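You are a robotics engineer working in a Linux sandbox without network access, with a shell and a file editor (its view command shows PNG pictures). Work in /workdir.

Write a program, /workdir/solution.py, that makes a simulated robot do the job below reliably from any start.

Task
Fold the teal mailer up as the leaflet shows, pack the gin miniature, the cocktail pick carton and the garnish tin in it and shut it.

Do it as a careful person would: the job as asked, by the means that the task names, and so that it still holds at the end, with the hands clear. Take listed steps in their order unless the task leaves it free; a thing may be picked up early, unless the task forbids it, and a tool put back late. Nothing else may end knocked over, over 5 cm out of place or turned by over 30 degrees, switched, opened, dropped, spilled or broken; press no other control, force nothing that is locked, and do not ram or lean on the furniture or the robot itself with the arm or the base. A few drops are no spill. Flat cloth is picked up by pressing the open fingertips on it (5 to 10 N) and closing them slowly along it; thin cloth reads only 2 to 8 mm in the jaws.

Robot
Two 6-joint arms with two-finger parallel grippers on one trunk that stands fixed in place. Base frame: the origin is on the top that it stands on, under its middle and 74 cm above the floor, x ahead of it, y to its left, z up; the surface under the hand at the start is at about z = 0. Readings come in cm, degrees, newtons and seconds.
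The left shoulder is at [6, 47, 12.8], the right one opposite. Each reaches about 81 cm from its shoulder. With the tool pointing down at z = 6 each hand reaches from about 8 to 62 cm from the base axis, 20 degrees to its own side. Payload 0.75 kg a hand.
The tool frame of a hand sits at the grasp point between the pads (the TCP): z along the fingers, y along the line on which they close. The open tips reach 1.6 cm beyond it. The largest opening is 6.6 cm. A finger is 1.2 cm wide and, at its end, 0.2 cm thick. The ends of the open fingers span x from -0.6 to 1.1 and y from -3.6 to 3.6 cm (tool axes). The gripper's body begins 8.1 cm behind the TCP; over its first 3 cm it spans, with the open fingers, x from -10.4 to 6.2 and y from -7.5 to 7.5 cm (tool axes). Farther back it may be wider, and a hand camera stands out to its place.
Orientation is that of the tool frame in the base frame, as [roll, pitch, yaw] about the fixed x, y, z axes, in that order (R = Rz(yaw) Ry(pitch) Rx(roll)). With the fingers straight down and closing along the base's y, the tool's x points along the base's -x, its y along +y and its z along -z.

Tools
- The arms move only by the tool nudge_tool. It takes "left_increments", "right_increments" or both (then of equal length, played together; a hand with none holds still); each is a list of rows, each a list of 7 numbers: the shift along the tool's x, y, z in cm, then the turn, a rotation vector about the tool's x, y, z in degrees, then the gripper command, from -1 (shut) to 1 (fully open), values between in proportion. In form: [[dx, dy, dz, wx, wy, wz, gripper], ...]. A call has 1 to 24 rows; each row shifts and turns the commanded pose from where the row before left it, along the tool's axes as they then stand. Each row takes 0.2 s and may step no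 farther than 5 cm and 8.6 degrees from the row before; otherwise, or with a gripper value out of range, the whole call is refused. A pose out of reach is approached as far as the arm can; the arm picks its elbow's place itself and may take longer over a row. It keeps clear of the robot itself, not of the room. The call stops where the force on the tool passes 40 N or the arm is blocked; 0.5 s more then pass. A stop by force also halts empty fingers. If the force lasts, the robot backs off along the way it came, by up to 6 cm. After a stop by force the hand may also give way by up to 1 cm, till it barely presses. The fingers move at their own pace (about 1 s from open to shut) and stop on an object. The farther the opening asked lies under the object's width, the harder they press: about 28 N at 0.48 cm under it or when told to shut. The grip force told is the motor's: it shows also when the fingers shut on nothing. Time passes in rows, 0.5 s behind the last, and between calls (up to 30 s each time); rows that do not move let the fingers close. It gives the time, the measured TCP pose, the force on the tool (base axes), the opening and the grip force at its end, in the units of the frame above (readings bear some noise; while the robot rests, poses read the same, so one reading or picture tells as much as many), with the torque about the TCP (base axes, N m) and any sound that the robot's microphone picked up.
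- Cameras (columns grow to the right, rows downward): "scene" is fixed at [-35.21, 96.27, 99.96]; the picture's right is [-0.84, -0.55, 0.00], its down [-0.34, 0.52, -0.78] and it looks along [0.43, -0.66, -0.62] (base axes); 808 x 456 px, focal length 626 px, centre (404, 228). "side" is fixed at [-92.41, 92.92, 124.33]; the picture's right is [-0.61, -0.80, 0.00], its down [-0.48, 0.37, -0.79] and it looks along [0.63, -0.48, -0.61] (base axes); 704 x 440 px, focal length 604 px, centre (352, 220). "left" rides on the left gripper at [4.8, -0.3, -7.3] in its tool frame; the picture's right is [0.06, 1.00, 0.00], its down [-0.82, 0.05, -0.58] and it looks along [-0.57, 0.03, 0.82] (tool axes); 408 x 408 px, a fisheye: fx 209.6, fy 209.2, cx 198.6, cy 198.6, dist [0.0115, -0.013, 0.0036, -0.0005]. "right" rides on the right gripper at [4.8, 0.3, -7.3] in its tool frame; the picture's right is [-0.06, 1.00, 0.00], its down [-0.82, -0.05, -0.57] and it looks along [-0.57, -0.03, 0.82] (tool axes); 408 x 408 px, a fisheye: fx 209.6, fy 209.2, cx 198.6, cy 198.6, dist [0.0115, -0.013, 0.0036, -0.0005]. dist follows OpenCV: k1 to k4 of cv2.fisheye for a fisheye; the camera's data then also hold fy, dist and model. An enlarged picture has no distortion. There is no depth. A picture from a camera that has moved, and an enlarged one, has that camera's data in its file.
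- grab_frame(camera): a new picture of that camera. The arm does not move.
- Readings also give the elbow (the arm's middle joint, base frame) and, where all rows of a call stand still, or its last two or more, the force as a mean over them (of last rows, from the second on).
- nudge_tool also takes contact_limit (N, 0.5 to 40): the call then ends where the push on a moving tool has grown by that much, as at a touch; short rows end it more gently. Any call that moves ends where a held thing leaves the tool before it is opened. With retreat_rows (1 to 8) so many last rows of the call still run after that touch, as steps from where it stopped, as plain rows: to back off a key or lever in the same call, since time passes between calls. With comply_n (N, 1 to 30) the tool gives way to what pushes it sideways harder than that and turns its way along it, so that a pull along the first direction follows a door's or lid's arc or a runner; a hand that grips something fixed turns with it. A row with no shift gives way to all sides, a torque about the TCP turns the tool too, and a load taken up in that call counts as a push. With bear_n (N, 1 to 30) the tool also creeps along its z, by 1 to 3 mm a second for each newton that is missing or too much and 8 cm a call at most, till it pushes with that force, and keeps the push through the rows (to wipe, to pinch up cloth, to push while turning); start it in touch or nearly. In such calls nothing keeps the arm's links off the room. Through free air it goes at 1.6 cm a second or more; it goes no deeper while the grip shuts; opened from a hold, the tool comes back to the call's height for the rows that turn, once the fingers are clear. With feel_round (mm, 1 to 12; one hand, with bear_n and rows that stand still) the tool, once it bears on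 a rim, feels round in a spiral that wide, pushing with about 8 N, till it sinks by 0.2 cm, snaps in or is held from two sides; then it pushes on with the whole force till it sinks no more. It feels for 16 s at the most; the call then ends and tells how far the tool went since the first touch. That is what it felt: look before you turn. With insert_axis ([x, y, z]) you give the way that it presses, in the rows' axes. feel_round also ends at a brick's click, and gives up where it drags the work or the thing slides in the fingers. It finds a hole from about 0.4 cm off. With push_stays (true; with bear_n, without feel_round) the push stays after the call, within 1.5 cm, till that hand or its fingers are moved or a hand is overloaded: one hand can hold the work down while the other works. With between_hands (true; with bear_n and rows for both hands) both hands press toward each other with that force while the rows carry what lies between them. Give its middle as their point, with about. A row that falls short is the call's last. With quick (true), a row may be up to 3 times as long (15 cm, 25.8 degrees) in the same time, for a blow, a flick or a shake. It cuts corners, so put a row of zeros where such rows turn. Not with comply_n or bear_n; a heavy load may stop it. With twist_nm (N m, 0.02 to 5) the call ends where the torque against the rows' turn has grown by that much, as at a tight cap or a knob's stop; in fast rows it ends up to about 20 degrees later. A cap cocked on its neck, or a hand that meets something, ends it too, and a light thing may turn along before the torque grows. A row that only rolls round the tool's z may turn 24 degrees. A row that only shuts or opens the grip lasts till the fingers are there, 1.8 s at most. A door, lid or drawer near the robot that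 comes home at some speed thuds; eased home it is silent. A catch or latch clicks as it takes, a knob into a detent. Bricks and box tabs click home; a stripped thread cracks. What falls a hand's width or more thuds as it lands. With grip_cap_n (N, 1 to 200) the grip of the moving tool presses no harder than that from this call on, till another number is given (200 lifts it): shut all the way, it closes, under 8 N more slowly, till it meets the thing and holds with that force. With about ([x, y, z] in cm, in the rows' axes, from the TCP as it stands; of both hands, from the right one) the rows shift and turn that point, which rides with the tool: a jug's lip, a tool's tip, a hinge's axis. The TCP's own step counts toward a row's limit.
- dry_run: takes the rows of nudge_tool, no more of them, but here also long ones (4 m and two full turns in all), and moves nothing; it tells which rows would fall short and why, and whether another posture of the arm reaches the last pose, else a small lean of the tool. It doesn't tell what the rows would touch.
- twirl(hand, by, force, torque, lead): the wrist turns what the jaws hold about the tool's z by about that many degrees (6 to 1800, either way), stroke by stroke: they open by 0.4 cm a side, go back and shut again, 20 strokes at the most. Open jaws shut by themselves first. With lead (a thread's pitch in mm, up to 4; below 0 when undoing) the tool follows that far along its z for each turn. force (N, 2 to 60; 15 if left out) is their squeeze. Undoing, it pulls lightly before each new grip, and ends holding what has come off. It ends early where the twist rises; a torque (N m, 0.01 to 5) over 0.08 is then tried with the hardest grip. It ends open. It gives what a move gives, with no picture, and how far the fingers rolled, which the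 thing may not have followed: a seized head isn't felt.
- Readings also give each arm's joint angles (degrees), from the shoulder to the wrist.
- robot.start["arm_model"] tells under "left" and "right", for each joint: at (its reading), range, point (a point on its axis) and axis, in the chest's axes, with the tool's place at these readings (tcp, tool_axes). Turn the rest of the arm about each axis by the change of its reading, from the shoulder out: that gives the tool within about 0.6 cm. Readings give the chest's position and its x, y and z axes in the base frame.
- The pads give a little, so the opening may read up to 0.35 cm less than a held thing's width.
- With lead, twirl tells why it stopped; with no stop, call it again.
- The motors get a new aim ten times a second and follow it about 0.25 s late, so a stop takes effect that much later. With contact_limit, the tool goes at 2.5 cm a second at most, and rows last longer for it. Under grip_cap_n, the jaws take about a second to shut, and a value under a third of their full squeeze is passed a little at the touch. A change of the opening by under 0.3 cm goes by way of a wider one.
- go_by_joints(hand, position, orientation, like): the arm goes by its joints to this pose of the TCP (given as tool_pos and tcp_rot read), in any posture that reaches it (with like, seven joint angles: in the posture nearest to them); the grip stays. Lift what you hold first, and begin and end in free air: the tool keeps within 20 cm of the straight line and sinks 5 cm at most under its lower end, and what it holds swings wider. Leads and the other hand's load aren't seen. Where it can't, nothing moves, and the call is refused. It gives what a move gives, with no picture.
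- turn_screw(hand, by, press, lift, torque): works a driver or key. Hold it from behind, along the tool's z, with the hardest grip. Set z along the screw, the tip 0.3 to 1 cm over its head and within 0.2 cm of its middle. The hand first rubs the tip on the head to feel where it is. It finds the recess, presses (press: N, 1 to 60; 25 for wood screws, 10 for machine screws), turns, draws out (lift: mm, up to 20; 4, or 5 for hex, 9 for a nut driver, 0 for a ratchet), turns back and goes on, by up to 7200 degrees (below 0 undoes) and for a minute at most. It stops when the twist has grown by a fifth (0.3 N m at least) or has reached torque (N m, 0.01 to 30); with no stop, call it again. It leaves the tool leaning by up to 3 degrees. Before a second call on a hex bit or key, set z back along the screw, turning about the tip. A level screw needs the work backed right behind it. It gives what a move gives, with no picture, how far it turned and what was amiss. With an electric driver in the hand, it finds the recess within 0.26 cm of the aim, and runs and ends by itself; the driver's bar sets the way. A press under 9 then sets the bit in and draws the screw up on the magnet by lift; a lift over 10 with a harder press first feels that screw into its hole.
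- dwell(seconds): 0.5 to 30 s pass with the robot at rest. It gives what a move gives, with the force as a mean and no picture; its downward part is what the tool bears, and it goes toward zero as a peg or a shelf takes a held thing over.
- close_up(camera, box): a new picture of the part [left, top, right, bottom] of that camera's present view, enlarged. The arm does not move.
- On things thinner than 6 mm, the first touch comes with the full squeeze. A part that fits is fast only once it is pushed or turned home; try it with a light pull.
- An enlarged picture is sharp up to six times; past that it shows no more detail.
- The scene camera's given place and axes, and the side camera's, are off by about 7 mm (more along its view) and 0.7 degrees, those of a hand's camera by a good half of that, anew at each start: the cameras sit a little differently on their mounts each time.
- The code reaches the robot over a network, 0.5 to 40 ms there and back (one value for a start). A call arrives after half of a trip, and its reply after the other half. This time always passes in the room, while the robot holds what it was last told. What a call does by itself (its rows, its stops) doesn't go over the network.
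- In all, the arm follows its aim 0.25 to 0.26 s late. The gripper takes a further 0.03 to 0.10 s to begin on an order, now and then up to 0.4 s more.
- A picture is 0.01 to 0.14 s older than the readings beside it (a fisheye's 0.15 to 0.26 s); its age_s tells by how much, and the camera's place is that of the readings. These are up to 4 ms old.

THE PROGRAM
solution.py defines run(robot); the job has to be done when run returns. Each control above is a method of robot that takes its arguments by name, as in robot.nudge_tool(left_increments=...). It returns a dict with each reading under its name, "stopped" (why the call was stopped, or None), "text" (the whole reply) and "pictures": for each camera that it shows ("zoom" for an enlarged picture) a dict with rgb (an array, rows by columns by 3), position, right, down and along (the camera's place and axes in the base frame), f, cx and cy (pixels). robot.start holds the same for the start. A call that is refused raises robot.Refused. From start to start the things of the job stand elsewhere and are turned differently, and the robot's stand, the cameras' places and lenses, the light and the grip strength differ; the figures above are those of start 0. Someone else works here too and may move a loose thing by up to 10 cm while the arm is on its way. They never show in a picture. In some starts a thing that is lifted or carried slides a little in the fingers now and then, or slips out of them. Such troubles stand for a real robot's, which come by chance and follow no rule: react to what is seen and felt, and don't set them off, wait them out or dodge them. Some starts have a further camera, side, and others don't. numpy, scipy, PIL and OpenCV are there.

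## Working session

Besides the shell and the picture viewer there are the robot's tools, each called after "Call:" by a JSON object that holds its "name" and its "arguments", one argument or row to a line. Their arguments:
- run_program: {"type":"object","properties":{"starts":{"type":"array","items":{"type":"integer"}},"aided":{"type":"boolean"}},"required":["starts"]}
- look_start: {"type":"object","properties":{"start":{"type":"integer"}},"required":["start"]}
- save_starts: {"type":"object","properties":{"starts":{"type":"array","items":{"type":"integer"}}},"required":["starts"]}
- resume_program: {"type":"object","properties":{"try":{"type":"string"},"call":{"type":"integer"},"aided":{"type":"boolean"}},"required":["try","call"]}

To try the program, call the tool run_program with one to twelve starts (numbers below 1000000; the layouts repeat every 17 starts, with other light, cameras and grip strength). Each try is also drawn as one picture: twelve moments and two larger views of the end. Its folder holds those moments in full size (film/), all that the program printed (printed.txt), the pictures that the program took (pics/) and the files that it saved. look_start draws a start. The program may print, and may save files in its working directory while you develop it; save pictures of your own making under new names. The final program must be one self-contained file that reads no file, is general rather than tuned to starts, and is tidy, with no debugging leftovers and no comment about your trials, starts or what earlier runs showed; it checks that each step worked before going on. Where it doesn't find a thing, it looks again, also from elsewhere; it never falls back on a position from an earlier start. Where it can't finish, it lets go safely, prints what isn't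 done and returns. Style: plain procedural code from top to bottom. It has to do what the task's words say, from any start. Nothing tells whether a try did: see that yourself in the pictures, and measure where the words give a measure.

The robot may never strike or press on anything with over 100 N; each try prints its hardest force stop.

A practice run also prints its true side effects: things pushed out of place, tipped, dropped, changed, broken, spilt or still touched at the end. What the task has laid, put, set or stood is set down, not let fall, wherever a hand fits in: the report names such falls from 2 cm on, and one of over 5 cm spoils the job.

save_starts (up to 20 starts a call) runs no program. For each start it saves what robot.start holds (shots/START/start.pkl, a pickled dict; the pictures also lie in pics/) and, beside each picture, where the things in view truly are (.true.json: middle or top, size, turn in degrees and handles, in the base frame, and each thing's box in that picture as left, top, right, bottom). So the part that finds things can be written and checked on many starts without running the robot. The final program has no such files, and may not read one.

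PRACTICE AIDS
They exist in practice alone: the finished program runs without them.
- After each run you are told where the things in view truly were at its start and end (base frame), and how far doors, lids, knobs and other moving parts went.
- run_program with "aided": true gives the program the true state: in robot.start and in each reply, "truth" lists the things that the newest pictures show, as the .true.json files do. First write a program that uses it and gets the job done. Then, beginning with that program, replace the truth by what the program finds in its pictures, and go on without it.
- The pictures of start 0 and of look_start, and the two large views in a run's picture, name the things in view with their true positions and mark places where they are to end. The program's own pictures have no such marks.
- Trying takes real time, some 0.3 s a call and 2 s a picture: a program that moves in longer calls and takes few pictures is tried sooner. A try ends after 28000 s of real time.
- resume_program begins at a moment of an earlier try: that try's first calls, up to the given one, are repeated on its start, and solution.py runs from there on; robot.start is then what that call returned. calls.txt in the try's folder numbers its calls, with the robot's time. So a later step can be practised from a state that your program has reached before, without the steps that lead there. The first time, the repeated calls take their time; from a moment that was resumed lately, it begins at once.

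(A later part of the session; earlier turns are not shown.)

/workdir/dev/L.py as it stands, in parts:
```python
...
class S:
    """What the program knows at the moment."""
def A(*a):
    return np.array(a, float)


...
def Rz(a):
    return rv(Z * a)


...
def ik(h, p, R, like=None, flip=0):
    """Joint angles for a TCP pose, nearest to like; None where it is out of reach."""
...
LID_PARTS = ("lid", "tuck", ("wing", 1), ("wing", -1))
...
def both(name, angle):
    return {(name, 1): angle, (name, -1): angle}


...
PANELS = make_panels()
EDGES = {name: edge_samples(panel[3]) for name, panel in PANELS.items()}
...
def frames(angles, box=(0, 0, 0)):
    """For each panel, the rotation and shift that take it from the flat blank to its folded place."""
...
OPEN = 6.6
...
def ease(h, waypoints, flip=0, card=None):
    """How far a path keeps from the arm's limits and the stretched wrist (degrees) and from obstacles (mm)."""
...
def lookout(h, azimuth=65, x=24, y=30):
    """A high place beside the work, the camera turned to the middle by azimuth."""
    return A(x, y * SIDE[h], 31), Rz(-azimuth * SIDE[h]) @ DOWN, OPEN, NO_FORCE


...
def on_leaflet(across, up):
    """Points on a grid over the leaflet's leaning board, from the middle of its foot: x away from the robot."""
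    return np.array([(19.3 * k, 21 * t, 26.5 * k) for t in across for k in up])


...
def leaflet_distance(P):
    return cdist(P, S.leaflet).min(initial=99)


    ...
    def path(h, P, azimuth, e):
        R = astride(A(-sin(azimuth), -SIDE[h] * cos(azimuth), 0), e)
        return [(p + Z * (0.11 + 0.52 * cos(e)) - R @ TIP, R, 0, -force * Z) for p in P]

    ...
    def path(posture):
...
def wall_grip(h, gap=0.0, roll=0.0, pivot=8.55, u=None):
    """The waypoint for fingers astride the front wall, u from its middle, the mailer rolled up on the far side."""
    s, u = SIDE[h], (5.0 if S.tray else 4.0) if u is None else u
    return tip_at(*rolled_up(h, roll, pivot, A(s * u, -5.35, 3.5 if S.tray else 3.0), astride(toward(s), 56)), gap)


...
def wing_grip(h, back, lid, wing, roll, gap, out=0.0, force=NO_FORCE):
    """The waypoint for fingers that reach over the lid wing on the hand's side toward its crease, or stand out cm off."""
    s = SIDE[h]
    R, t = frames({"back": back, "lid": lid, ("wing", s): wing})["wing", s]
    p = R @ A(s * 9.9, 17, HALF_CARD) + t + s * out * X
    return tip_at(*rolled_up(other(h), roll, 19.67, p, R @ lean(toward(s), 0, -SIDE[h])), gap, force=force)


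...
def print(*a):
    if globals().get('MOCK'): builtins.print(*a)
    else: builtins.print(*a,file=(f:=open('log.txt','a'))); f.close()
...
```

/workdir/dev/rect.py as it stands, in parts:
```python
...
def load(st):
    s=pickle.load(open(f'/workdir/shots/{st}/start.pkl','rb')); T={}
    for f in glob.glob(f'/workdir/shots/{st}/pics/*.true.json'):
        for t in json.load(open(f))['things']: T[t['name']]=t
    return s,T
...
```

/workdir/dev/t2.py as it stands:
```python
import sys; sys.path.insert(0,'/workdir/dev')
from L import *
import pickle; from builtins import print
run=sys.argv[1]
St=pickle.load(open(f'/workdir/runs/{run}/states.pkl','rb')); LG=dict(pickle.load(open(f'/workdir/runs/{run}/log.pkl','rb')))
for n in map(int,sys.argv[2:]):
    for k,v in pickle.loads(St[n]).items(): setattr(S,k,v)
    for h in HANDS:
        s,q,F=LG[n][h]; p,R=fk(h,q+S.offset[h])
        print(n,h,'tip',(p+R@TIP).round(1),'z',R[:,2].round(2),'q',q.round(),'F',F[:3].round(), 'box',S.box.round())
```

Call:
{"name": "run_program", "arguments": {
  "starts": [0,1,17,18],
  "aided": true
}}

```text
start 0: the program ran to its end; ended at 440 s after 258 calls; force stops 1, the hardest at 40 N; side effects: none; picture: runs/070_start0/film.png
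truly, at the start (base frame, cm): teal mailer middle [15.7, -13.0, 0.1], turned -91.0 degrees; gin miniature middle [1.9, 22.0, 1.0], turned -172.0 degrees; teal mailer inside top [16.1, -13.0, 0.2], turned -91.0 degrees; cocktail pick carton middle [25.9, -45.3, 0.9], turned -161.0 degrees; garnish tin middle [25.8, -33.7, 0.9], turned -36.0 degrees; teal mailer right lid wing middle [31.7, -23.0, 0.1], turned to 0.0 degrees (shut 90.0, open 0.0); teal mailer right back ear middle [23.4, -23.8, 0.1], turned to 0.0 degrees (shut 90.0, open 0.0); teal mailer right inner wall middle [15.4, -30.1, 0.1], turned to 0.0 degrees (shut 90.0, open 0.0); teal mailer right wall top middle [15.5, -27.3, 0.1], turned to 0.0 degrees (shut 90.0, open 0.0); teal mailer right outer wall middle [15.5, -24.3, 0.1], turned to -0.0 degrees (shut 90.0, open 0.0); teal mailer lid middle [31.7, -13.2, 0.1], turned to -0.0 degrees (shut 90.0, open 0.0); teal mailer tuck flap middle [39.3, -13.4, 0.1], turned to -0.0 degrees (shut 90.0, open 0.0); teal mailer back wall middle [23.7, -13.1, 0.1], turned to -0.0 degrees (shut 90.0, open 0.0); teal mailer right front ear middle [7.6, -23.6, 0.1], turned to -0.0 degrees (shut 90.0, open 0.0); teal mailer left lid wing middle [32.0, -3.5, 0.1], turned to 0.0 degrees (shut 90.0, open 0.0)
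truly, at the end (base frame, cm): teal mailer middle [26.0, 0.1, 0.1], turned 88.0 degrees; gin miniature middle [1.9, 22.0, 1.0], turned -172.0 degrees; teal mailer inside top [25.6, 0.1, 0.2], turned 88.0 degrees; cocktail pick carton middle [25.9, -45.3, 0.9], turned -161.0 degrees; garnish tin middle [25.8, -33.7, 0.9], turned -36.0 degrees; teal mailer front wall middle [31.3, -0.1, 2.8], turned to 89.9 degrees (shut 90.0, open 0.0); teal mailer left lid wing middle [16.8, -9.3, 9.4], turned to 2.8 degrees (shut 90.0, open 0.0); teal mailer right front ear middle [33.3, 9.9, 2.6], turned to -42.2 degrees (shut 90.0, open 0.0); teal mailer back wall middle [20.8, 0.3, 2.8], turned to 92.9 degrees (shut 90.0, open 0.0); teal mailer left front ear middle [32.5, -10.2, 2.6], turned to -42.2 degrees (shut 90.0, open 0.0); teal mailer lid middle [17.2, 0.4, 9.2], turned to -48.3 degrees (shut 90.0, open 0.0); teal mailer right outer wall middle [26.4, 11.4, 0.1], turned to 0.1 degrees (shut 90.0, open 0.0); teal mailer tuck flap middle [11.8, 0.6, 14.5], turned to 0.4 degrees (shut 90.0, open 0.0); teal mailer left outer wall middle [25.6, -11.2, 0.1], turned to 0.1 degrees (shut 90.0, open 0.0); teal mailer right back ear middle [19.5, 10.3, 2.7], turned to -46.6 degrees (shut 90.0, open 0.0); teal mailer right lid wing middle [17.5, 10.2, 9.3], turned to 1.0 degrees (shut 90.0, open 0.0)
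truly, parts that move: teal mailer right lid wing turns from 90 (shut) to 0 (open) degrees: 0 at the start, -0.1 to 1 on the way, 1 at the end; teal mailer right back ear turns from 90 (shut) to 0 (open) degrees: 0 at the start, -46.6 to 0.4 on the way, -46.6 at the end; teal mailer right inner wall turns from 90 (shut) to 0 (open) degrees: 0 at the start, 0 to 0.5 on the way, 0.2 at the end; teal mailer right wall top turns from 90 (shut) to 0 (open) degrees: 0 at the start, -0.4 to 1 on the way, 1 at the end; teal mailer right outer wall turns from 90 (shut) to 0 (open) degrees: -0 at the start, -0 to 2.8 on the way, 0.1 at the end; teal mailer lid turns from 90 (shut) to 0 (open) degrees: -0 at the start, -91.4 to 3.9 on the way, -48.3 at the end; teal mailer tuck flap turns from 90 (shut) to 0 (open) degrees: -0 at the start, -0 to 0.5 on the way, 0.4 at the end; teal mailer back wall turns from 90 (shut) to 0 (open) degrees: -0 at the start, -0.2 to 167.2 on the way, 92.9 at the end

start 1: the program ran to its end; ended at 688 s after 415 calls; force stops 2, the hardest at 46 N; side effects: none; picture: runs/070_start1/film.png
truly, at the start (base frame, cm): teal mailer middle [10.6, -20.3, 0.1], turned -71.0 degrees; gin miniature middle [2.7, 14.6, 1.0], turned -138.0 degrees; teal mailer inside top [11.0, -20.2, 0.2], turned -71.0 degrees; cocktail pick carton middle [23.4, -37.0, 1.0], turned 16.0 degrees; garnish tin middle [23.6, -52.0, 0.9], turned 48.0 degrees; teal mailer right inner wall middle [16.2, -36.4, 0.1], turned to 0.0 degrees (shut 90.0, open 0.0); teal mailer right back ear middle [21.5, -27.8, 0.1], turned to 0.0 degrees (shut 90.0, open 0.0); teal mailer right wall top middle [15.3, -33.7, 0.1], turned to -0.0 degrees (shut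 90.0, open 0.0); teal mailer right lid wing middle [29.0, -24.2, 0.1], turned to 0.0 degrees (shut 90.0, open 0.0); teal mailer right outer wall middle [14.3, -31.0, 0.1], turned to -0.0 degrees (shut 90.0, open 0.0); leaflet middle [50.4, -20.1, 13.3], turned -74.0 degrees; teal mailer right front ear middle [6.6, -33.0, 0.1], turned to -0.0 degrees (shut 90.0, open 0.0); teal mailer back wall middle [18.2, -17.6, 0.1], turned to -0.0 degrees (shut 90.0, open 0.0); teal mailer lid middle [25.7, -15.0, 0.1], turned to -0.0 degrees (shut 90.0, open 0.0); teal mailer tuck flap middle [32.9, -12.5, 0.1], turned to -0.0 degrees (shut 90.0, open 0.0); teal mailer front wall middle [3.0, -22.9, 0.1], turned to -0.0 degrees (shut 90.0, open 0.0)
truly, at the end (base frame, cm): teal mailer middle [25.2, 0.3, 0.1], turned 92.0 degrees; gin miniature middle [23.3, 38.2, 1.0], turned -138.0 degrees; teal mailer inside top [24.8, 0.3, 0.2], turned 92.0 degrees; cocktail pick carton middle [24.5, -40.0, 0.9], turned 46.0 degrees; garnish tin middle [23.6, -52.0, 0.9], turned 48.0 degrees; teal mailer front wall middle [30.6, 0.5, 2.8], turned to 88.0 degrees (shut 90.0, open 0.0); teal mailer left lid wing middle [16.8, -9.8, 9.4], turned to 3.1 degrees (shut 90.0, open 0.0); teal mailer left front ear middle [32.7, -9.4, 2.6], turned to -44.0 degrees (shut 90.0, open 0.0); teal mailer right front ear middle [31.8, 10.6, 2.6], turned to -43.9 degrees (shut 90.0, open 0.0); teal mailer back wall middle [20.0, 0.1, 2.8], turned to 93.2 degrees (shut 90.0, open 0.0); teal mailer lid middle [16.5, -0.1, 9.2], turned to -47.9 degrees (shut 90.0, open 0.0); teal mailer tuck flap middle [11.1, -0.3, 14.7], turned to 0.8 degrees (shut 90.0, open 0.0); teal mailer left outer wall middle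 [25.7, -11.0, 0.1], turned to 0.1 degrees (shut 90.0, open 0.0); teal mailer right outer wall middle [24.7, 11.6, 0.1], turned to 0.2 degrees (shut 90.0, open 0.0); teal mailer left back ear middle [18.8, -10.0, 2.7], turned to -45.2 degrees (shut 90.0, open 0.0); teal mailer right back ear middle [17.9, 9.9, 2.7], turned to -45.7 degrees (shut 90.0, open 0.0)
truly, parts that move: teal mailer right inner wall turns from 90 (shut) to 0 (open) degrees: 0 at the start, 0 to 0.5 on the way, 0.1 at the end; teal mailer right back ear turns from 90 (shut) to 0 (open) degrees: 0 at the start, -45.7 to 0.6 on the way, -45.7 at the end; teal mailer right wall top turns from 90 (shut) to 0 (open) degrees: -0 at the start, -0.4 to 1.1 on the way, 1.1 at the end; teal mailer right lid wing turns from 90 (shut) to 0 (open) degrees: 0 at the start, -0.1 to 1.1 on the way, 1.1 at the end; teal mailer right outer wall turns from 90 (shut) to 0 (open) degrees: -0 at the start, -0.1 to 2.9 on the way, 0.2 at the end; teal mailer right front ear turns from 90 (shut) to 0 (open) degrees: -0 at the start, -79.3 to 0.3 on the way, -43.9 at the end; teal mailer back wall turns from 90 (shut) to 0 (open) degrees: -0 at the start, -4.2 to 166.6 on the way, 93.2 at the end; teal mailer lid turns from 90 (shut) to 0 (open) degrees: -0 at the start, -89.2 to 0.2 on the way, -47.9 at the end

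start 17: the program ran to its end; ended at 519 s after 298 calls; force stops 0; side effects: none; picture: runs/070_start17/film.png
truly, at the start (base frame, cm): teal mailer middle [15.7, -13.0, 0.1], turned -91.0 degrees; gin miniature middle [1.9, 22.0, 1.0], turned -172.0 degrees; teal mailer inside top [16.1, -13.0, 0.2], turned -91.0 degrees; cocktail pick carton middle [25.9, -45.3, 0.9], turned -161.0 degrees; garnish tin middle [25.8, -33.7, 0.9], turned -36.0 degrees; teal mailer left lid wing middle [32.0, -3.5, 0.1], turned to 0.0 degrees (shut 90.0, open 0.0); teal mailer left back ear middle [23.7, -2.5, 0.1], turned to 0.0 degrees (shut 90.0, open 0.0); teal mailer left wall top middle [15.9, 1.2, 0.1], turned to 0.0 degrees (shut 90.0, open 0.0); teal mailer left outer wall middle [15.8, -1.7, 0.1], turned to -0.0 degrees (shut 90.0, open 0.0); teal mailer left inner wall middle [15.9, 4.1, 0.1], turned to 0.0 degrees (shut 90.0, open 0.0); teal mailer lid middle [31.7, -13.2, 0.1], turned to -0.0 degrees (shut 90.0, open 0.0); teal mailer back wall middle [23.7, -13.1, 0.1], turned to -0.0 degrees (shut 90.0, open 0.0); leaflet middle [52.1, 1.5, 13.3], turned -85.0 degrees; teal mailer tuck flap middle [39.3, -13.4, 0.1], turned to -0.0 degrees (shut 90.0, open 0.0); teal mailer left front ear middle [7.9, -2.2, 0.1], turned to -0.0 degrees (shut 90.0, open 0.0); teal mailer right lid wing middle [31.7, -23.0, 0.1], turned to 0.0 degrees (shut 90.0, open 0.0)
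truly, at the end (base frame, cm): teal mailer middle [25.4, 0.3, 0.1], turned 90.0 degrees; gin miniature middle [1.9, 22.0, 1.0], turned -172.0 degrees; teal mailer inside top [25.0, 0.3, 0.2], turned 90.0 degrees; cocktail pick carton middle [25.9, -45.3, 0.9], turned -161.0 degrees; garnish tin middle [25.8, -33.7, 0.9], turned -36.0 degrees; teal mailer front wall middle [30.8, 0.3, 2.8], turned to 88.7 degrees (shut 90.0, open 0.0); teal mailer right lid wing middle [16.7, 10.1, 9.5], turned to 1.4 degrees (shut 90.0, open 0.0); teal mailer right front ear middle [32.5, 10.3, 2.6], turned to -42.1 degrees (shut 90.0, open 0.0); teal mailer left front ear middle [32.3, -9.8, 2.6], turned to -42.1 degrees (shut 90.0, open 0.0); teal mailer back wall middle [20.2, 0.4, 2.8], turned to 92.3 degrees (shut 90.0, open 0.0); teal mailer lid middle [16.7, 0.4, 9.3], turned to -45.3 degrees (shut 90.0, open 0.0); teal mailer tuck flap middle [11.5, 0.4, 14.9], turned to 0.4 degrees (shut 90.0, open 0.0); teal mailer right outer wall middle [25.5, 11.6, 0.1], turned to 0.1 degrees (shut 90.0, open 0.0); teal mailer left outer wall middle [25.3, -11.0, 0.1], turned to 0.2 degrees (shut 90.0, open 0.0); teal mailer right back ear middle [18.7, 10.4, 2.7], turned to -42.9 degrees (shut 90.0, open 0.0); teal mailer left back ear middle [18.5, -9.7, 2.7], turned to -43.7 degrees (shut 90.0, open 0.0)
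truly, parts that move: teal mailer left lid wing turns from 90 (shut) to 0 (open) degrees: 0 at the start, -0.1 to 0.7 on the way, 0.7 at the end; teal mailer left back ear turns from 90 (shut) to 0 (open) degrees: 0 at the start, -43.7 to 0.4 on the way, -43.7 at the end; teal mailer left wall top turns from 90 (shut) to 0 (open) degrees: 0 at the start, -0.3 to 1 on the way, 1 at the end; teal mailer left outer wall turns from 90 (shut) to 0 (open) degrees: -0 at the start, -0.4 to 2.7 on the way, 0.2 at the end; teal mailer left inner wall turns from 90 (shut) to 0 (open) degrees: 0 at the start, 0 to 0.3 on the way, 0.2 at the end; teal mailer lid turns from 90 (shut) to 0 (open) degrees: -0 at the start, -89.7 to 6.9 on the way, -45.3 at the end; teal mailer back wall turns from 90 (shut) to 0 (open) degrees: -0 at the start, -0.3 to 165.6 on the way, 92.3 at the end; teal mailer tuck flap turns from 90 (shut) to 0 (open) degrees: -0 at the start, -0 to 0.4 on the way, 0.4 at the end

start 18: the program ran to its end; ended at 159 s after 125 calls; force stops 0; side effects: none; picture: runs/070_start18/film.png
truly, at the start (base frame, cm): teal mailer middle [10.6, -20.3, 0.1], turned -71.0 degrees; gin miniature middle [2.7, 14.6, 1.0], turned -138.0 degrees; teal mailer inside top [11.0, -20.2, 0.2], turned -71.0 degrees; cocktail pick carton middle [23.4, -37.0, 1.0], turned 16.0 degrees; garnish tin middle [23.6, -52.0, 0.9], turned 48.0 degrees; leaflet middle [50.4, -20.1, 13.3], turned -74.0 degrees; teal mailer right lid wing middle [29.0, -24.2, 0.1], turned to 0.0 degrees (shut 90.0, open 0.0); teal mailer right back ear middle [21.5, -27.8, 0.1], turned to 0.0 degrees (shut 90.0, open 0.0); teal mailer right inner wall middle [16.2, -36.4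, 0.1], turned to 0.0 degrees (shut 90.0, open 0.0); teal mailer right wall top middle [15.3, -33.7, 0.1], turned to -0.0 degrees (shut 90.0, open 0.0); teal mailer right outer wall middle [14.3, -31.0, 0.1], turned to -0.0 degrees (shut 90.0, open 0.0); teal mailer lid middle [25.7, -15.0, 0.1], turned to -0.0 degrees (shut 90.0, open 0.0); teal mailer tuck flap middle [32.9, -12.5, 0.1], turned to -0.0 degrees (shut 90.0, open 0.0); teal mailer back wall middle [18.2, -17.6, 0.1], turned to -0.0 degrees (shut 90.0, open 0.0); teal mailer right front ear middle [6.6, -33.0, 0.1], turned to -0.0 degrees (shut 90.0, open 0.0); teal mailer left lid wing middle [22.6, -5.8, 0.1], turned to 0.0 degrees (shut 90.0, open 0.0)
truly, at the end (base frame, cm): teal mailer middle [10.6, -20.3, 0.1], turned -71.0 degrees; gin miniature middle [2.7, 14.6, 1.0], turned -138.0 degrees; teal mailer inside top [11.0, -20.2, 0.2], turned -71.0 degrees; cocktail pick carton middle [26.5, -35.7, 0.9], turned 16.0 degrees; garnish tin middle [23.6, -52.0, 0.9], turned 48.0 degrees; teal mailer right back ear middle [21.5, -27.8, 0.1], turned to 0.0 degrees (shut 90.0, open 0.0); teal mailer right inner wall middle [16.2, -36.4, 0.1], turned to 0.0 degrees (shut 90.0, open 0.0); teal mailer right lid wing middle [29.0, -24.2, 0.1], turned to 0.0 degrees (shut 90.0, open 0.0); teal mailer right wall top middle [15.3, -33.7, 0.1], turned to -0.0 degrees (shut 90.0, open 0.0); teal mailer right outer wall middle [14.3, -31.0, 0.1], turned to 0.0 degrees (shut 90.0, open 0.0); teal mailer back wall middle [18.2, -17.6, 0.1], turned to 0.0 degrees (shut 90.0, open 0.0); teal mailer right front ear middle [6.6, -33.0, 0.1], turned to -0.0 degrees (shut 90.0, open 0.0); teal mailer lid middle [25.7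, -15.0, 0.1], turned to -0.0 degrees (shut 90.0, open 0.0); teal mailer tuck flap middle [32.9, -12.5, 0.1], turned to -0.0 degrees (shut 90.0, open 0.0); leaflet middle [50.4, -20.1, 13.3], turned -74.0 degrees; teal mailer front wall middle [3.0, -22.9, 0.1], turned to -0.0 degrees (shut 90.0, open 0.0)
truly, parts that move: teal mailer right lid wing turns from 90 (shut) to 0 (open) degrees: 0 at the start, 0 to 0 on the way, 0 at the end; teal mailer right back ear turns from 90 (shut) to 0 (open) degrees: 0 at the start, 0 to 0 on the way, 0 at the end; teal mailer right inner wall turns from 90 (shut) to 0 (open) degrees: 0 at the start, 0 to 0 on the way, 0 at the end; teal mailer right wall top turns from 90 (shut) to 0 (open) degrees: -0 at the start, -0 to -0 on the way, -0 at the end; teal mailer right outer wall turns from 90 (shut) to 0 (open) degrees: -0 at the start, -0 to -0 on the way, 0 at the end; teal mailer lid turns from 90 (shut) to 0 (open) degrees: -0 at the start, -0 to -0 on the way, -0 at the end; teal mailer tuck flap turns from 90 (shut) to 0 (open) degrees: -0 at the start, -0 to -0 on the way, -0 at the end; teal mailer back wall turns from 90 (shut) to 0 (open) degrees: -0 at the start, -0 to -0 on the way, 0 at the end
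GiveUp('the cocktail pick carton could not be moved out of the way') ['clear_the_way', 'set_aside']
```

```bash
cd /workdir; for s in 0 1 17 18; do echo == $s; grep -v "^STEP\|shapes\|  gap" runs/070_start$s/log.txt | cut -c1-210 | head -60; done
```

```text
== 0
stayed [[435, 2], [595, 20], [438, 2], [591, 12]]
  edge votes 17.466255
edge 67.75 [ 15.76 -13.35 -90.21] ['scene', 'side']
found gin 0.67 [  1.7   21.   275.52] [1.9, 22.0, 1.0]
found coc 1.0 [ 26.15 -45.7   18.  ] [25.9, -45.3, 0.9]
found gar 1.0 [ 25.9 -33.9   0. ] [25.8, -33.7, 0.9]
leaflet 0.43 [43. -1.  5.]
plan left (array([23.,  4., 90.]), array([ 31., -10.,  90.]), array([26.,  0., 90.])) [2. 2. 2.]
plan right (array([23., -4., 90.]), array([31., 12., 90.]), array([26.,  0., 90.])) [2 2 2]
lifter right [23. -4. 90.] [31. 12. 90.] [26.  0. 90.] []
slid [ 13.2   -1.89 -91.3 ] rt=1 M[13.1, -1.2, 0.1]y-92t0
slid [  13.14    0.87 -113.64]  M[13.2, 1.5, 0.1]y-114t0
slid [  14.67    2.42 -145.69]  M[14.6, 3.0, 0.1]y-146t0
slid [ 17.85   3.02 184.77]  M[17.9, 3.7, 0.1]y-176t0
slid [ 19.8    3.08 156.47]  M[19.7, 3.6, 0.1]y156t0
slid [ 22.24   0.96 122.86]  M[22.1, 1.5, 0.1]y122t0
  STOP 139 row 2 (left hand): the force on the tool passed its limit at 40 N (the rea
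  FAILED 139 a hand met something in its way ['lift_front_edge:1232', 'place_blank:1206', 'slide_mailer:1169', 'play:621']  M[22.3, -1.0, 0.1]y99t0
check {'front': 0} #153 t=242  M[21.8, -1.1, 0.1]y101t0
slid [22.97 -4.17 91.65]  M[23.0, -3.5, 0.1]y91t0
  peel (np.int64(60), -1) F=16 M[22.8, -3.5, 0.1]y91t0
check ok #195 t=309 F=16 M[22.8, -3.5, 0.1]y91t0
over #210 t=339 |l [6.53 2.47 0.25] e[ 0.21  0.06 -0.19] F[-2 -4 19] g0.0 |r [-5.1   1.24  3.77] e[-0.12 -0.5   1.05] F[-1 -5 22] g6.5 F=149 lfe=-20 rfe=-20 M[22.7, -3.5, 0.1]y90t0
check ok #218 t=355 F=96 lfe=-42 rfe=-42 M[22.6, -3.5, 0.1]y90t0
  wing [14.9, 3.2, 4.7] F=87 lfe=-42 rfe=-42 ro=3 M[31.3, 12.4, 3.8]y88t12
gripped #237 t=382 |l [-2.55 -5.29  7.58] e[-0.04  0.05  0.21] F[-4 -5 -3] g0.1 |r [-9.07 16.99  6.43] e[ 0.09 -0.01  0.15] F[-4  2  3] g0.6 F=91 lfe=-42 lw=2 rfe=-42 M[31.3, 12.5, 4.2]y88t12
held #245 t=425 |r [-10.15   1.26   7.23] e[-0.25 -0.19 -0.46] F[ 3 -1 13] g0.1 F=94 B=167 L=-91 lfe=-42 lbe=-81 lw=-4 rfe=-42 M[26.4, 0.2, 0.1]y92t0
check ok #258 t=440 F=90 B=93 L=-48 lfe=-42 lw=3 rfe=-42 rbe=-47 rw=1 M[26.0, 0.1, 0.1]y88t0
== 1
stayed [[207, 2], [669, 6], [214, 2], [671, 7]]
  edge votes 18.791986
edge 67.75 [ 10.45 -20.58 -70.87] ['scene', 'side']
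found gin 0.76 [  2.95  13.94 312.  ] [2.7, 14.6, 1.0]
found coc 1.0 [ 23.1  -37.25  14.56] [23.4, -37.0, 1.0]
found gar 0.99 [ 23.4  -52.45   0.  ] [23.6, -52.0, 0.9]
leaflet 0.5 [ 41. -22.  16.]
plan left (array([19.,  8., 90.]), array([ 25., -12.,  90.]), array([26.,  0., 90.])) [2.  0.9 2. ]
plan right (array([18., -8., 90.]), array([26., 12., 90.]), array([26.,  0., 90.])) [2.  1.1 2. ]
lifter right [18. -8. 90.] [26. 12. 90.] [26.  0. 90.] ['gin miniature', 'cocktail pick carton']
  coc 1.0 [ 23.1  -37.15  15.52] [23.4, -37.0, 1.0]
  coc 0.98 [ 23.06 -37.15  15.52] [23.4, -37.0, 1.0]
  carry 0 30
  coc 1.0 [ 24.1  -40.05  45.52] [24.5, -40.0, 0.9]
  gin 0.65 [  2.3   13.99 311.44] [2.7, 14.6, 1.0]
  gin 0.61 [  2.45  13.94 312.  ] [2.7, 14.6, 1.0]
  carry 0 30
  STOP 78 row 3 (left hand): the force on the tool changed by as much as was asked; 
  gin 0.65 [ 24.1   37.95 312.96] [23.3, 38.2, 1.0]
slid [  9.82  -8.5  -68.18]  M[10.1, -8.1, 0.1]y-68t0
slid [  9.39   3.87 -69.74]  M[9.6, 4.4, 0.1]y-70t0
slid [  9.37  10.32 -70.7 ]  M[9.5, 10.8, 0.1]y-71t0
slid [  9.83   8.85 -47.71] T=1 M[10.0, 9.4, 0.1]y-48t0
slid [ 12.39   7.18 -18.99] T=1 M[12.5, 7.6, 0.1]y-19t0
slid [14.31  6.67  5.2 ] T=1 lw=1 M[14.5, 7.1, 0.1]y5t0
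slid [17.16  8.35 33.37] T=1 lw=1 M[17.2, 8.7, 0.1]y33t0
  STOP 187 row 2 (left hand): the force on the tool passed its limit at 43 N (the rea
  FAILED 187 a hand met something in its way ['lift_front_edge:1232', 'place_blank:1206', 'slide_mailer:1167', 'play:621'] T=1 M[17.2, 8.8, 0.1]y34t0
check {'front': 0} #201 t=324  M[17.6, 8.6, 0.1]y31t0
  STOP 214 row 3 (left hand): the force on the tool passed its limit at 46 N (the rea
  FAILED 214 a hand met something in its way ['lift_front_edge:1232', 'place_blank:1206', 'slide_mailer:1169', 'play:621'] T=1 M[18.2, 9.5, 0.1]y49t0
check {'front': 0} #228 t=362 lw=1 M[18.5, 9.4, 0.1]y51t0
slid [14.31 -1.72 64.68]  M[14.6, -1.2, 0.1]y65t0
slid [14.13 -7.54 75.22]  M[14.4, -7.1, 0.1]y76t0
slid [16.57 -7.91 85.23]  M[16.9, -7.4, 0.1]y85t0
slid [17.96 -7.79 89.31]  M[18.2, -7.3, 0.1]y89t0
  peel (np.int64(54), -1) lw=1 M[18.1, -7.3, 0.1]y89t0
check {'front': 0} #310 t=496 lw=1 M[18.1, -7.3, 0.1]y89t0
  peel (np.int64(60), -1) F=18 lw=1 M[17.9, -7.0, 0.1]y88t0
check ok #341 t=541 F=18 lw=1 M[18.0, -7.0, 0.1]y88t0
over #354 t=569 |l [6.32 2.29 0.31] e[ 0.1  -0.03 -0.13] F[ 2 -1 23] g0.0 |r [-5.15  1.    3.57] e[-0.17 -0.72  0.86] F[-2 -6 20] g6.5 F=152 lfe=-27 rfe=-27 M[17.9, -7.0, 0.1]y88t0
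check ok #362 t=585 F=97 lfe=-44 rfe=-44 M[17.9, -7.0, 0.1]y88t0
  wing [9.3, 2.2, 3.9] F=84 lfe=-44 lw=1 rfe=-44 ro=3 M[25.0, 12.6, 3.4]y92t11
gripped #391 t=628 |l [-2.51 -5.14  7.38] e[-0.01  0.21  0.01] F[-5 -5 -2] g0.1 |r [-9.4  17.19  5.81] e[-0.23  0.17 -0.43] F[ 6  0 -1] g0.3 F=91 B=-4 L=-8 T=-10 lfe=-44 lw=18 rfe=-44 M[25.0, 12.9, 4.2]y91t10
held #402 t=673 |r [-10.03   1.57   6.99] e[-0.13  0.1  -0.67] F[ 5 -1 12] g0.1 F=90 B=167 L=-89 T=1 lfe=-44 lbe=-79 lw=-7 rfe=-44 M[25.1, 0.1, 0.1]y97t0
check ok #415 t=688 F=88 B=93 L=-48 T=1 lfe=-44 lbe=-45 lw=3 rfe=-44 rbe=-46 M[25.2, 0.3, 0.1]y92t0
== 17
stayed [[271, 1], [591, 13], [271, 10], [591, 14]]
  edge votes 14.514608
edge 67.75 [ 15.98 -13.24 -90.46] ['scene', 'side']
found gin 0.74 [  2.3   21.2  277.04] [1.9, 22.0, 1.0]
found coc 1.0 [ 26.5  -45.5   15.04] [25.9, -45.3, 0.9]
found gar 1.0 [ 26.1  -34.05   0.  ] [25.8, -33.7, 0.9]
leaflet 0.77 [43.   0.5  5. ]
plan left (array([23.,  4., 90.]), array([ 31., -10.,  90.]), array([26.,  0., 90.])) [2 2 2]
plan right (array([23., -4., 90.]), array([30., 12., 90.]), array([26.,  0., 90.])) [2 2 2]
lifter left [23.  4. 90.] [ 31. -10.  90.] [26.  0. 90.] []
slid [ 13.46  -2.01 -91.48]  M[13.2, -1.7, 0.1]y-92t0
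slid [  13.91    0.99 -113.46]  M[13.7, 1.3, 0.1]y-114t0
slid [  15.5     2.71 -146.4 ]  M[15.2, 3.1, 0.1]y-147t0
slid [ 18.42   3.67 188.74]  M[18.2, 3.9, 0.1]y-172t0
  search 51 502 34 1341 1712 [ 20.43   3.49 167.77] 329
slid [ 20.43   3.49 167.77]  M[20.2, 3.7, 0.1]y167t0
slid [ 20.96   3.2  153.41]  M[20.6, 3.5, 0.1]y153t0
slid [ 22.54   1.64 122.5 ]  M[22.3, 1.8, 0.1]y122t0
slid [ 21.69  -0.8  101.17]  M[21.4, -0.6, 0.1]y101t0
slid [22.72  3.37 92.64]  M[22.5, 3.5, 0.1]y92t0
slid [22.98  3.7  90.51]  M[22.8, 3.9, 0.1]y90t0
  peel (np.int64(54), 1)  M[22.7, 4.1, 0.1]y91t0
check {'front': 0} #204 t=342  M[22.7, 4.1, 0.1]y91t0
  peel (np.int64(60), 1) F=19 M[22.7, 4.3, 0.1]y91t0
check ok #235 t=387 F=19 M[22.7, 4.1, 0.1]y91t0
over #248 t=416 |l [5.01 1.05 3.54] e[ 0.03 -0.69  0.82] F[ 1 -3 20] g6.5 |r [-6.    2.52  0.53] e[0.01 0.02 0.09] F[ 3 -1 20] g0.0 F=148 lfe=-17 rfe=-17 M[22.6, 4.1, 0.1]y91t0
check ok #256 t=432 F=96 lfe=-42 rfe=-42 M[22.6, 4.0, 0.1]y91t0
  wing [14.5, -0.1, 4.8] F=86 lo=2 rfe=-42 M[30.6, -10.0, 3.9]y90t13
gripped #275 t=459 |l [ 9.   16.98  6.4 ] e[-0.16 -0.01  0.13] F[-5 -2 -3] g0.8 |r [ 2.46 -5.16  7.62] e[-0.06  0.19  0.25] F[ 4 -5 -2] g0.1 F=90 lo=1 rfe=-42 rw=2 M[30.6, -10.1, 4.3]y90t12
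held #285 t=503 |l [10.18  1.42  7.08] e[ 0.27 -0.03 -0.59] F[-6 -3 10] g0.1 F=92 B=166 L=-90 lw=1 rfe=-42 rbe=-76 rw=-6 M[25.3, 0.6, 0.1]y85t0
check ok #298 t=519 F=89 B=92 L=-45 lfe=-42 lbe=-44 rfe=-42 rbe=-43 rw=1 M[25.4, 0.3, 0.1]y90t0
== 18
stayed [[216, 0], [674, 10], [222, 1], [676, 9]]
  edge votes 26.977726
edge 67.75 [ 10.44 -20.85 -71.05] ['scene', 'side']
found gin 0.69 [  3.   13.8 314. ] [2.7, 14.6, 1.0]
found coc 1.0 [ 22.9  -37.3   14.48] [23.4, -37.0, 1.0]
found gar 1.0 [ 23.9 -53.    0. ] [23.6, -52.0, 0.9]
leaflet 0.53 [ 41.5 -23.5  15. ]
plan left (array([20.,  4., 90.]), array([ 27., -12.,  90.]), array([26.,  0., 90.])) [2.  1.3 2. ]
plan right (array([18., -8., 90.]), array([28., 12., 90.]), array([26.,  0., 90.])) [2.  1.6 2. ]
lifter right [18. -8. 90.] [28. 12. 90.] [26.  0. 90.] ['gin miniature', 'cocktail pick carton']
  coc 0.99 [ 22.86 -37.35  15.52] [23.4, -37.0, 1.0]
  coc 0.89 [ 22.86 -37.3   14.96] [23.4, -37.0, 1.0]
  carry 0 33
  coc 0.98 [ 26.1  -35.95  15.52] [26.7, -35.6, 0.9]
  coc 0.97 [ 26.1  -35.95  15.52] [26.7, -35.6, 0.9]
  coc 0.98 [ 26.1  -35.95  15.52] [26.7, -35.6, 0.9]
  carry 0 36
  coc 0.98 [ 26.   -36.    15.52] [26.5, -35.7, 0.9]
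  coc 0.97 [ 26.   -36.    15.04] [26.5, -35.7, 0.9]
  coc 0.98 [ 26.1  -36.    15.04] [26.5, -35.7, 0.9]
  carry 0 36
  coc 0.98 [ 26.   -35.95  14.96] [26.5, -35.6, 0.9]
  coc 0.99 [ 26.   -35.95  14.48] [26.5, -35.6, 0.9]
  coc 0.98 [ 26.   -35.95  14.96] [26.5, -35.6, 0.9]
  carry 0 36
  coc 0.98 [ 25.95 -36.    15.04] [26.5, -35.6, 0.9]
  coc 0.98 [ 26.05 -35.9   14.96] [26.5, -35.6, 0.9]
  coc 0.89 [ 25.85 -36.    15.04] [26.5, -35.6, 0.9]
  carry 0 36
  coc 0.97 [ 26.   -36.    15.52] [26.5, -35.7, 0.9]
Traceback (most recent call last):
  File "solution.py", line 2188, in run
    main()
    ~~~~^^
  File "solution.py", line 2251, in main
    a=clear_the_way()
  File "solution.py", line 2072, in clear_the_way
    set_aside(name, keeps_clear(plans[a][0]))
    ~~~~~~~~~^^^^^^^^^^^^^^^^^^^^^^^^^^^^^^^^
  File "solution.py", line 1756, in set_aside
    raise GiveUp("the %s could not be moved out of the way" % name)
<run_path>.GiveUp: the cocktail pick carton could not be moved out of the way
```

```bash
cd /workdir; cat > /tmp/t.py <<'EOF'
import sys,pickle; sys.path.insert(0,'/workdir/dev')
import L
from L import *
from builtins import print
St=pickle.load(open('/workdir/runs/070_start1/states.pkl','rb'))
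for k,v in pickle.loads(St[45]).items(): setattr(S,k,v)
L.read_joints=lambda h: ik(h,*lookout(h)[:2])
S.leaflet=on_leaflet(np.linspace(-1,1,29),np.linspace(0,1,17))@Rz(16).T+[41.2,-22.7,0]
def card(names, front=0):
    F = frames({"front": front, **both("front ear", -0.45 * front)}, S.box)
    return np.concatenate([EDGES[name][0] @ F[name][0].T + F[name][1] for name in names])
h,g='right','left'
for yaw in (90,80,100):
 for y in (10,12,14,16,18):
  s=''
  for x in (26,27,28,29,30):
    S.box=A(x,y,yaw)
    s+=' | %4.1f %4.1f %4.1f %4.1f'%(leaflet_distance(card(PANELS,96)),np.linalg.norm(card(LID_PARTS),axis=1).min(),ease(g,[wall_grip(g,0,11,19.67,-3.5)],0,S.leaflet)/10,min(ease(h,[wing_grip(h,0,0,15,11,OPEN,o)],1,S.leaflet) for o in (0,6))/10)
  print(yaw,y,s)
EOF
python3 /tmp/t.py; python3 dev/t2.py 070_start1 184 185 186 187 211 212 213 214; python3 dev/t2.py 070_start0 136 137 138 139
```

```text
90 10  |  1.4  3.2  4.3  3.1 |  1.0  3.6  4.5  3.2 |  0.3  4.2  4.6  3.2 |  0.4  4.9  4.8  3.3 |  0.1  5.7  4.9  3.3
90 12  |  2.9  5.0  4.5  1.2 |  2.5  5.4  4.7  1.3 |  2.1  5.9  4.8  1.6 |  1.2  6.4  5.0  1.9 |  0.3  7.0  5.1  2.3
90 14  |  4.4  7.0  4.7 -0.8 |  3.4  7.2  4.9 -0.6 |  2.4  7.6  5.0 -0.3 |  1.4  8.1  5.2  0.1 |  0.4  8.6  5.3  0.6
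90 16  |  4.5  7.9  5.0 -2.8 |  3.5  8.7  5.1 -2.6 |  2.5  9.5  5.3 -2.2 |  1.5  9.9  5.4 -1.6 |  0.5 10.3  5.5 -0.9
90 18  |  4.7  9.0  5.0 -4.7 |  3.7  9.8  5.2 -4.4 |  2.8 10.6  5.4 -3.7 |  1.9 11.5  5.6 -2.9 |  1.2 12.1  5.8 -2.1
80 10  |  3.2  5.2  5.6 -0.9 |  2.3  6.2  5.5 -1.3 |  1.4  7.2  5.3 -1.5 |  0.7  8.0  5.2 -1.5 |  0.7  8.5  5.1 -1.4
80 12  |  3.4  6.1  5.8 -2.6 |  2.6  6.9  5.7 -3.1 |  1.9  7.8  5.5 -3.5 |  1.5  8.7  5.4 -3.5 |  1.0  9.6  5.3 -3.3
80 14  |  4.6  7.4  6.0 -3.8 |  4.0  8.1  5.9 -4.7 |  3.6  8.9  5.7 -5.3 |  3.2  9.7  5.6 -5.5 |  2.9 10.5  5.5 -5.1
80 16  |  6.2  8.9  5.8 -4.5 |  5.8  9.5  6.0 -5.0 |  5.4 10.2  5.9 -5.9 |  4.6 10.9  5.8 -6.2 |  3.6 11.7  5.6 -5.5
80 18  |  7.9 10.6  5.5 -4.9 |  7.0 11.1  5.7 -4.1 |  6.0 11.7  5.9 -4.2 |  5.0 12.3  5.9 -4.3 |  4.0 13.0  5.8 -4.0
100 10  |  1.7  1.3  3.0  3.0 |  0.7  2.3  3.1  3.1 |  0.2  3.2  3.3  3.2 |  0.1  4.2  3.5  3.3 |  0.3  5.2  3.6  3.4
100 12  |  1.7  2.3  3.2  3.4 |  0.7  3.1  3.4  3.4 |  0.2  3.9  3.5  3.5 |  0.2  4.8  3.7  3.6 |  0.2  5.8  3.8  3.6
100 14  |  1.5  3.7  3.4  3.6 |  0.5  4.4  3.6  3.6 |  0.3  5.1  3.7  3.6 |  0.7  5.8  3.9  3.6 |  0.5  6.7  4.0  3.6
100 16  |  1.3  5.4  3.7  2.4 |  0.3  5.9  3.9  2.9 |  0.2  6.5  4.0  3.5 |  0.3  7.2  4.2  3.6 |  0.5  7.9  4.3  3.6
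100 18  |  2.4  7.3  4.0  0.7 |  2.0  7.7  4.2  1.3 |  1.8  8.2  4.3  1.9 |  1.6  8.7  4.4  2.7 |  1.5  9.3  4.6  3.5
184 left tip [16.2 26.9  4.1] z [ 0.   -0.21 -0.98] q [-57. -23. 149. -10.  43.  36.] F [-0.  0.  2.] box [17.  8. 33.]
184 right tip [12.1 -3.8  5.5] z [ 0.    0.45 -0.9 ] q [ 80.   8. 116.   9.  30.   1.] F [1. 2. 3.] box [17.  8. 33.]
185 left tip [16.2 26.9  4.1] z [ 0.   -0.21 -0.98] q [-57. -23. 149. -10.  43.  36.] F [-0.  1.  3.] box [17.  8. 33.]
185 right tip [11.7 -4.2  4.3] z [ 0.    0.42 -0.91] q [ 81.   9. 117.   8.  29. -18.] F [ 0. -0.  1.] box [17.  8. 33.]
186 left tip [16.3 27.   0.6] z [ 0.   -0.21 -0.98] q [-57. -16. 153. -12.  33.  40.] F [-0. -1.  4.] box [17.  8. 33.]
186 right tip [11.7 -4.3  0.8] z [ 0.    0.42 -0.91] q [ 81.  13. 119.  10.  23. -20.] F [1. 2. 3.] box [17.  8. 33.]
187 left tip [16.4 26.9  0.6] z [ 0.   -0.21 -0.98] q [-57. -16. 153. -12.  33.  40.] F [-0.  1.  2.] box [17.  8. 33.]
187 right tip [11.7 -4.3  0.6] z [ 0.    0.42 -0.91] q [ 81.  14. 119.  10.  22. -20.] F [-1.  0.  3.] box [17.  8. 33.]
211 left tip [17.6 26.7  0.5] z [-0.   -0.21 -0.98] q [-54. -14. 151. -14.  33.  43.] F [-5.  8. 36.] box [18.  8. 31.]
211 right tip [11.9 -4.2  0.6] z [ 0.01  0.43 -0.91] q [ 81.  14. 119.  10.  22. -21.] F [ 1. -6. 18.] box [18.  8. 31.]
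212 left tip [15.4 26.7  0.6] z [ 0.02 -0.23 -0.97] q [-60. -18. 154. -11.  31.  35.] F [12. -1. 19.] box [18.  9. 40.]
212 right tip [13.6 -4.4  0.6] z [-0.    0.42 -0.91] q [ 77.  14. 119.  14.  23. -27.] F [-8. -7. 14.] box [18.  9. 40.]
213 left tip [12.6 26.4  0.6] z [ 0.02 -0.23 -0.97] q [-69. -20. 156.  -8.  31.  24.] F [12.  1. 21.] box [18.  9. 50.]
213 right tip [16.  -4.4  0.6] z [-0.01  0.43 -0.9 ] q [ 73.  15. 118.  18.  24. -34.] F [ -8. -11.  16.] box [18.  9. 50.]
214 left tip [12.1 26.3  0.6] z [ 0.02 -0.22 -0.97] q [-71. -20. 156.  -6.  31.  21.] F [-1.  0.  1.] box [18.  9. 50.]
214 right tip [17.1 -4.2  0.7] z [-0.    0.43 -0.9 ] q [ 72.  16. 116.  18.  25. -35.] F [6. 3. 3.] box [18.  9. 50.]
136 left tip [18.3 17.1  0.2] z [-0.01 -0.21 -0.98] q [-66.   3. 132.  -4.  35.  35.] F [-7.  6.  8.] box [ 22.   0. 113.]
136 right tip [ 29.2 -15.5   0.5] z [ 0.01  0.42 -0.91] q [ 44.  10. 124.  35.  32. -78.] F [10.  6.  6.] box [ 22.   0. 113.]
137 left tip [21.4 16.7  0.1] z [-0.01 -0.21 -0.98] q [-61.   6. 128.  -5.  36.  41.] F [-10.  10.  12.] box [ 23.  -1. 104.]
137 right tip [ 26.8 -17.5   0.5] z [ 0.01  0.42 -0.91] q [ 45.   6. 131.  37.  30. -79.] F [9. 5. 8.] box [ 23.  -1. 104.]
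138 left tip [24.5 15.6  0.1] z [-0.01 -0.21 -0.98] q [-58.  10. 122.  -6.  39.  45.] F [-10.  10.  13.] box [23. -2. 94.]
138 right tip [ 24.3 -18.8   0.5] z [ 0.01  0.42 -0.91] q [ 46.   2. 136.  38.  28. -79.] F [10.  3.  8.] box [23. -2. 94.]
139 left tip [25.5 15.2 -0. ] z [-0.01 -0.2  -0.98] q [-57.  11. 120.  -6.  40.  46.] F [ 3. -3.  1.] box [23. -2. 94.]
139 right tip [ 23.3 -19.1   0.6] z [ 0.02  0.43 -0.9 ] q [ 48.   0. 139.  39.  27. -78.] F [-6. -4.  2.] box [23. -2. 94.]
```

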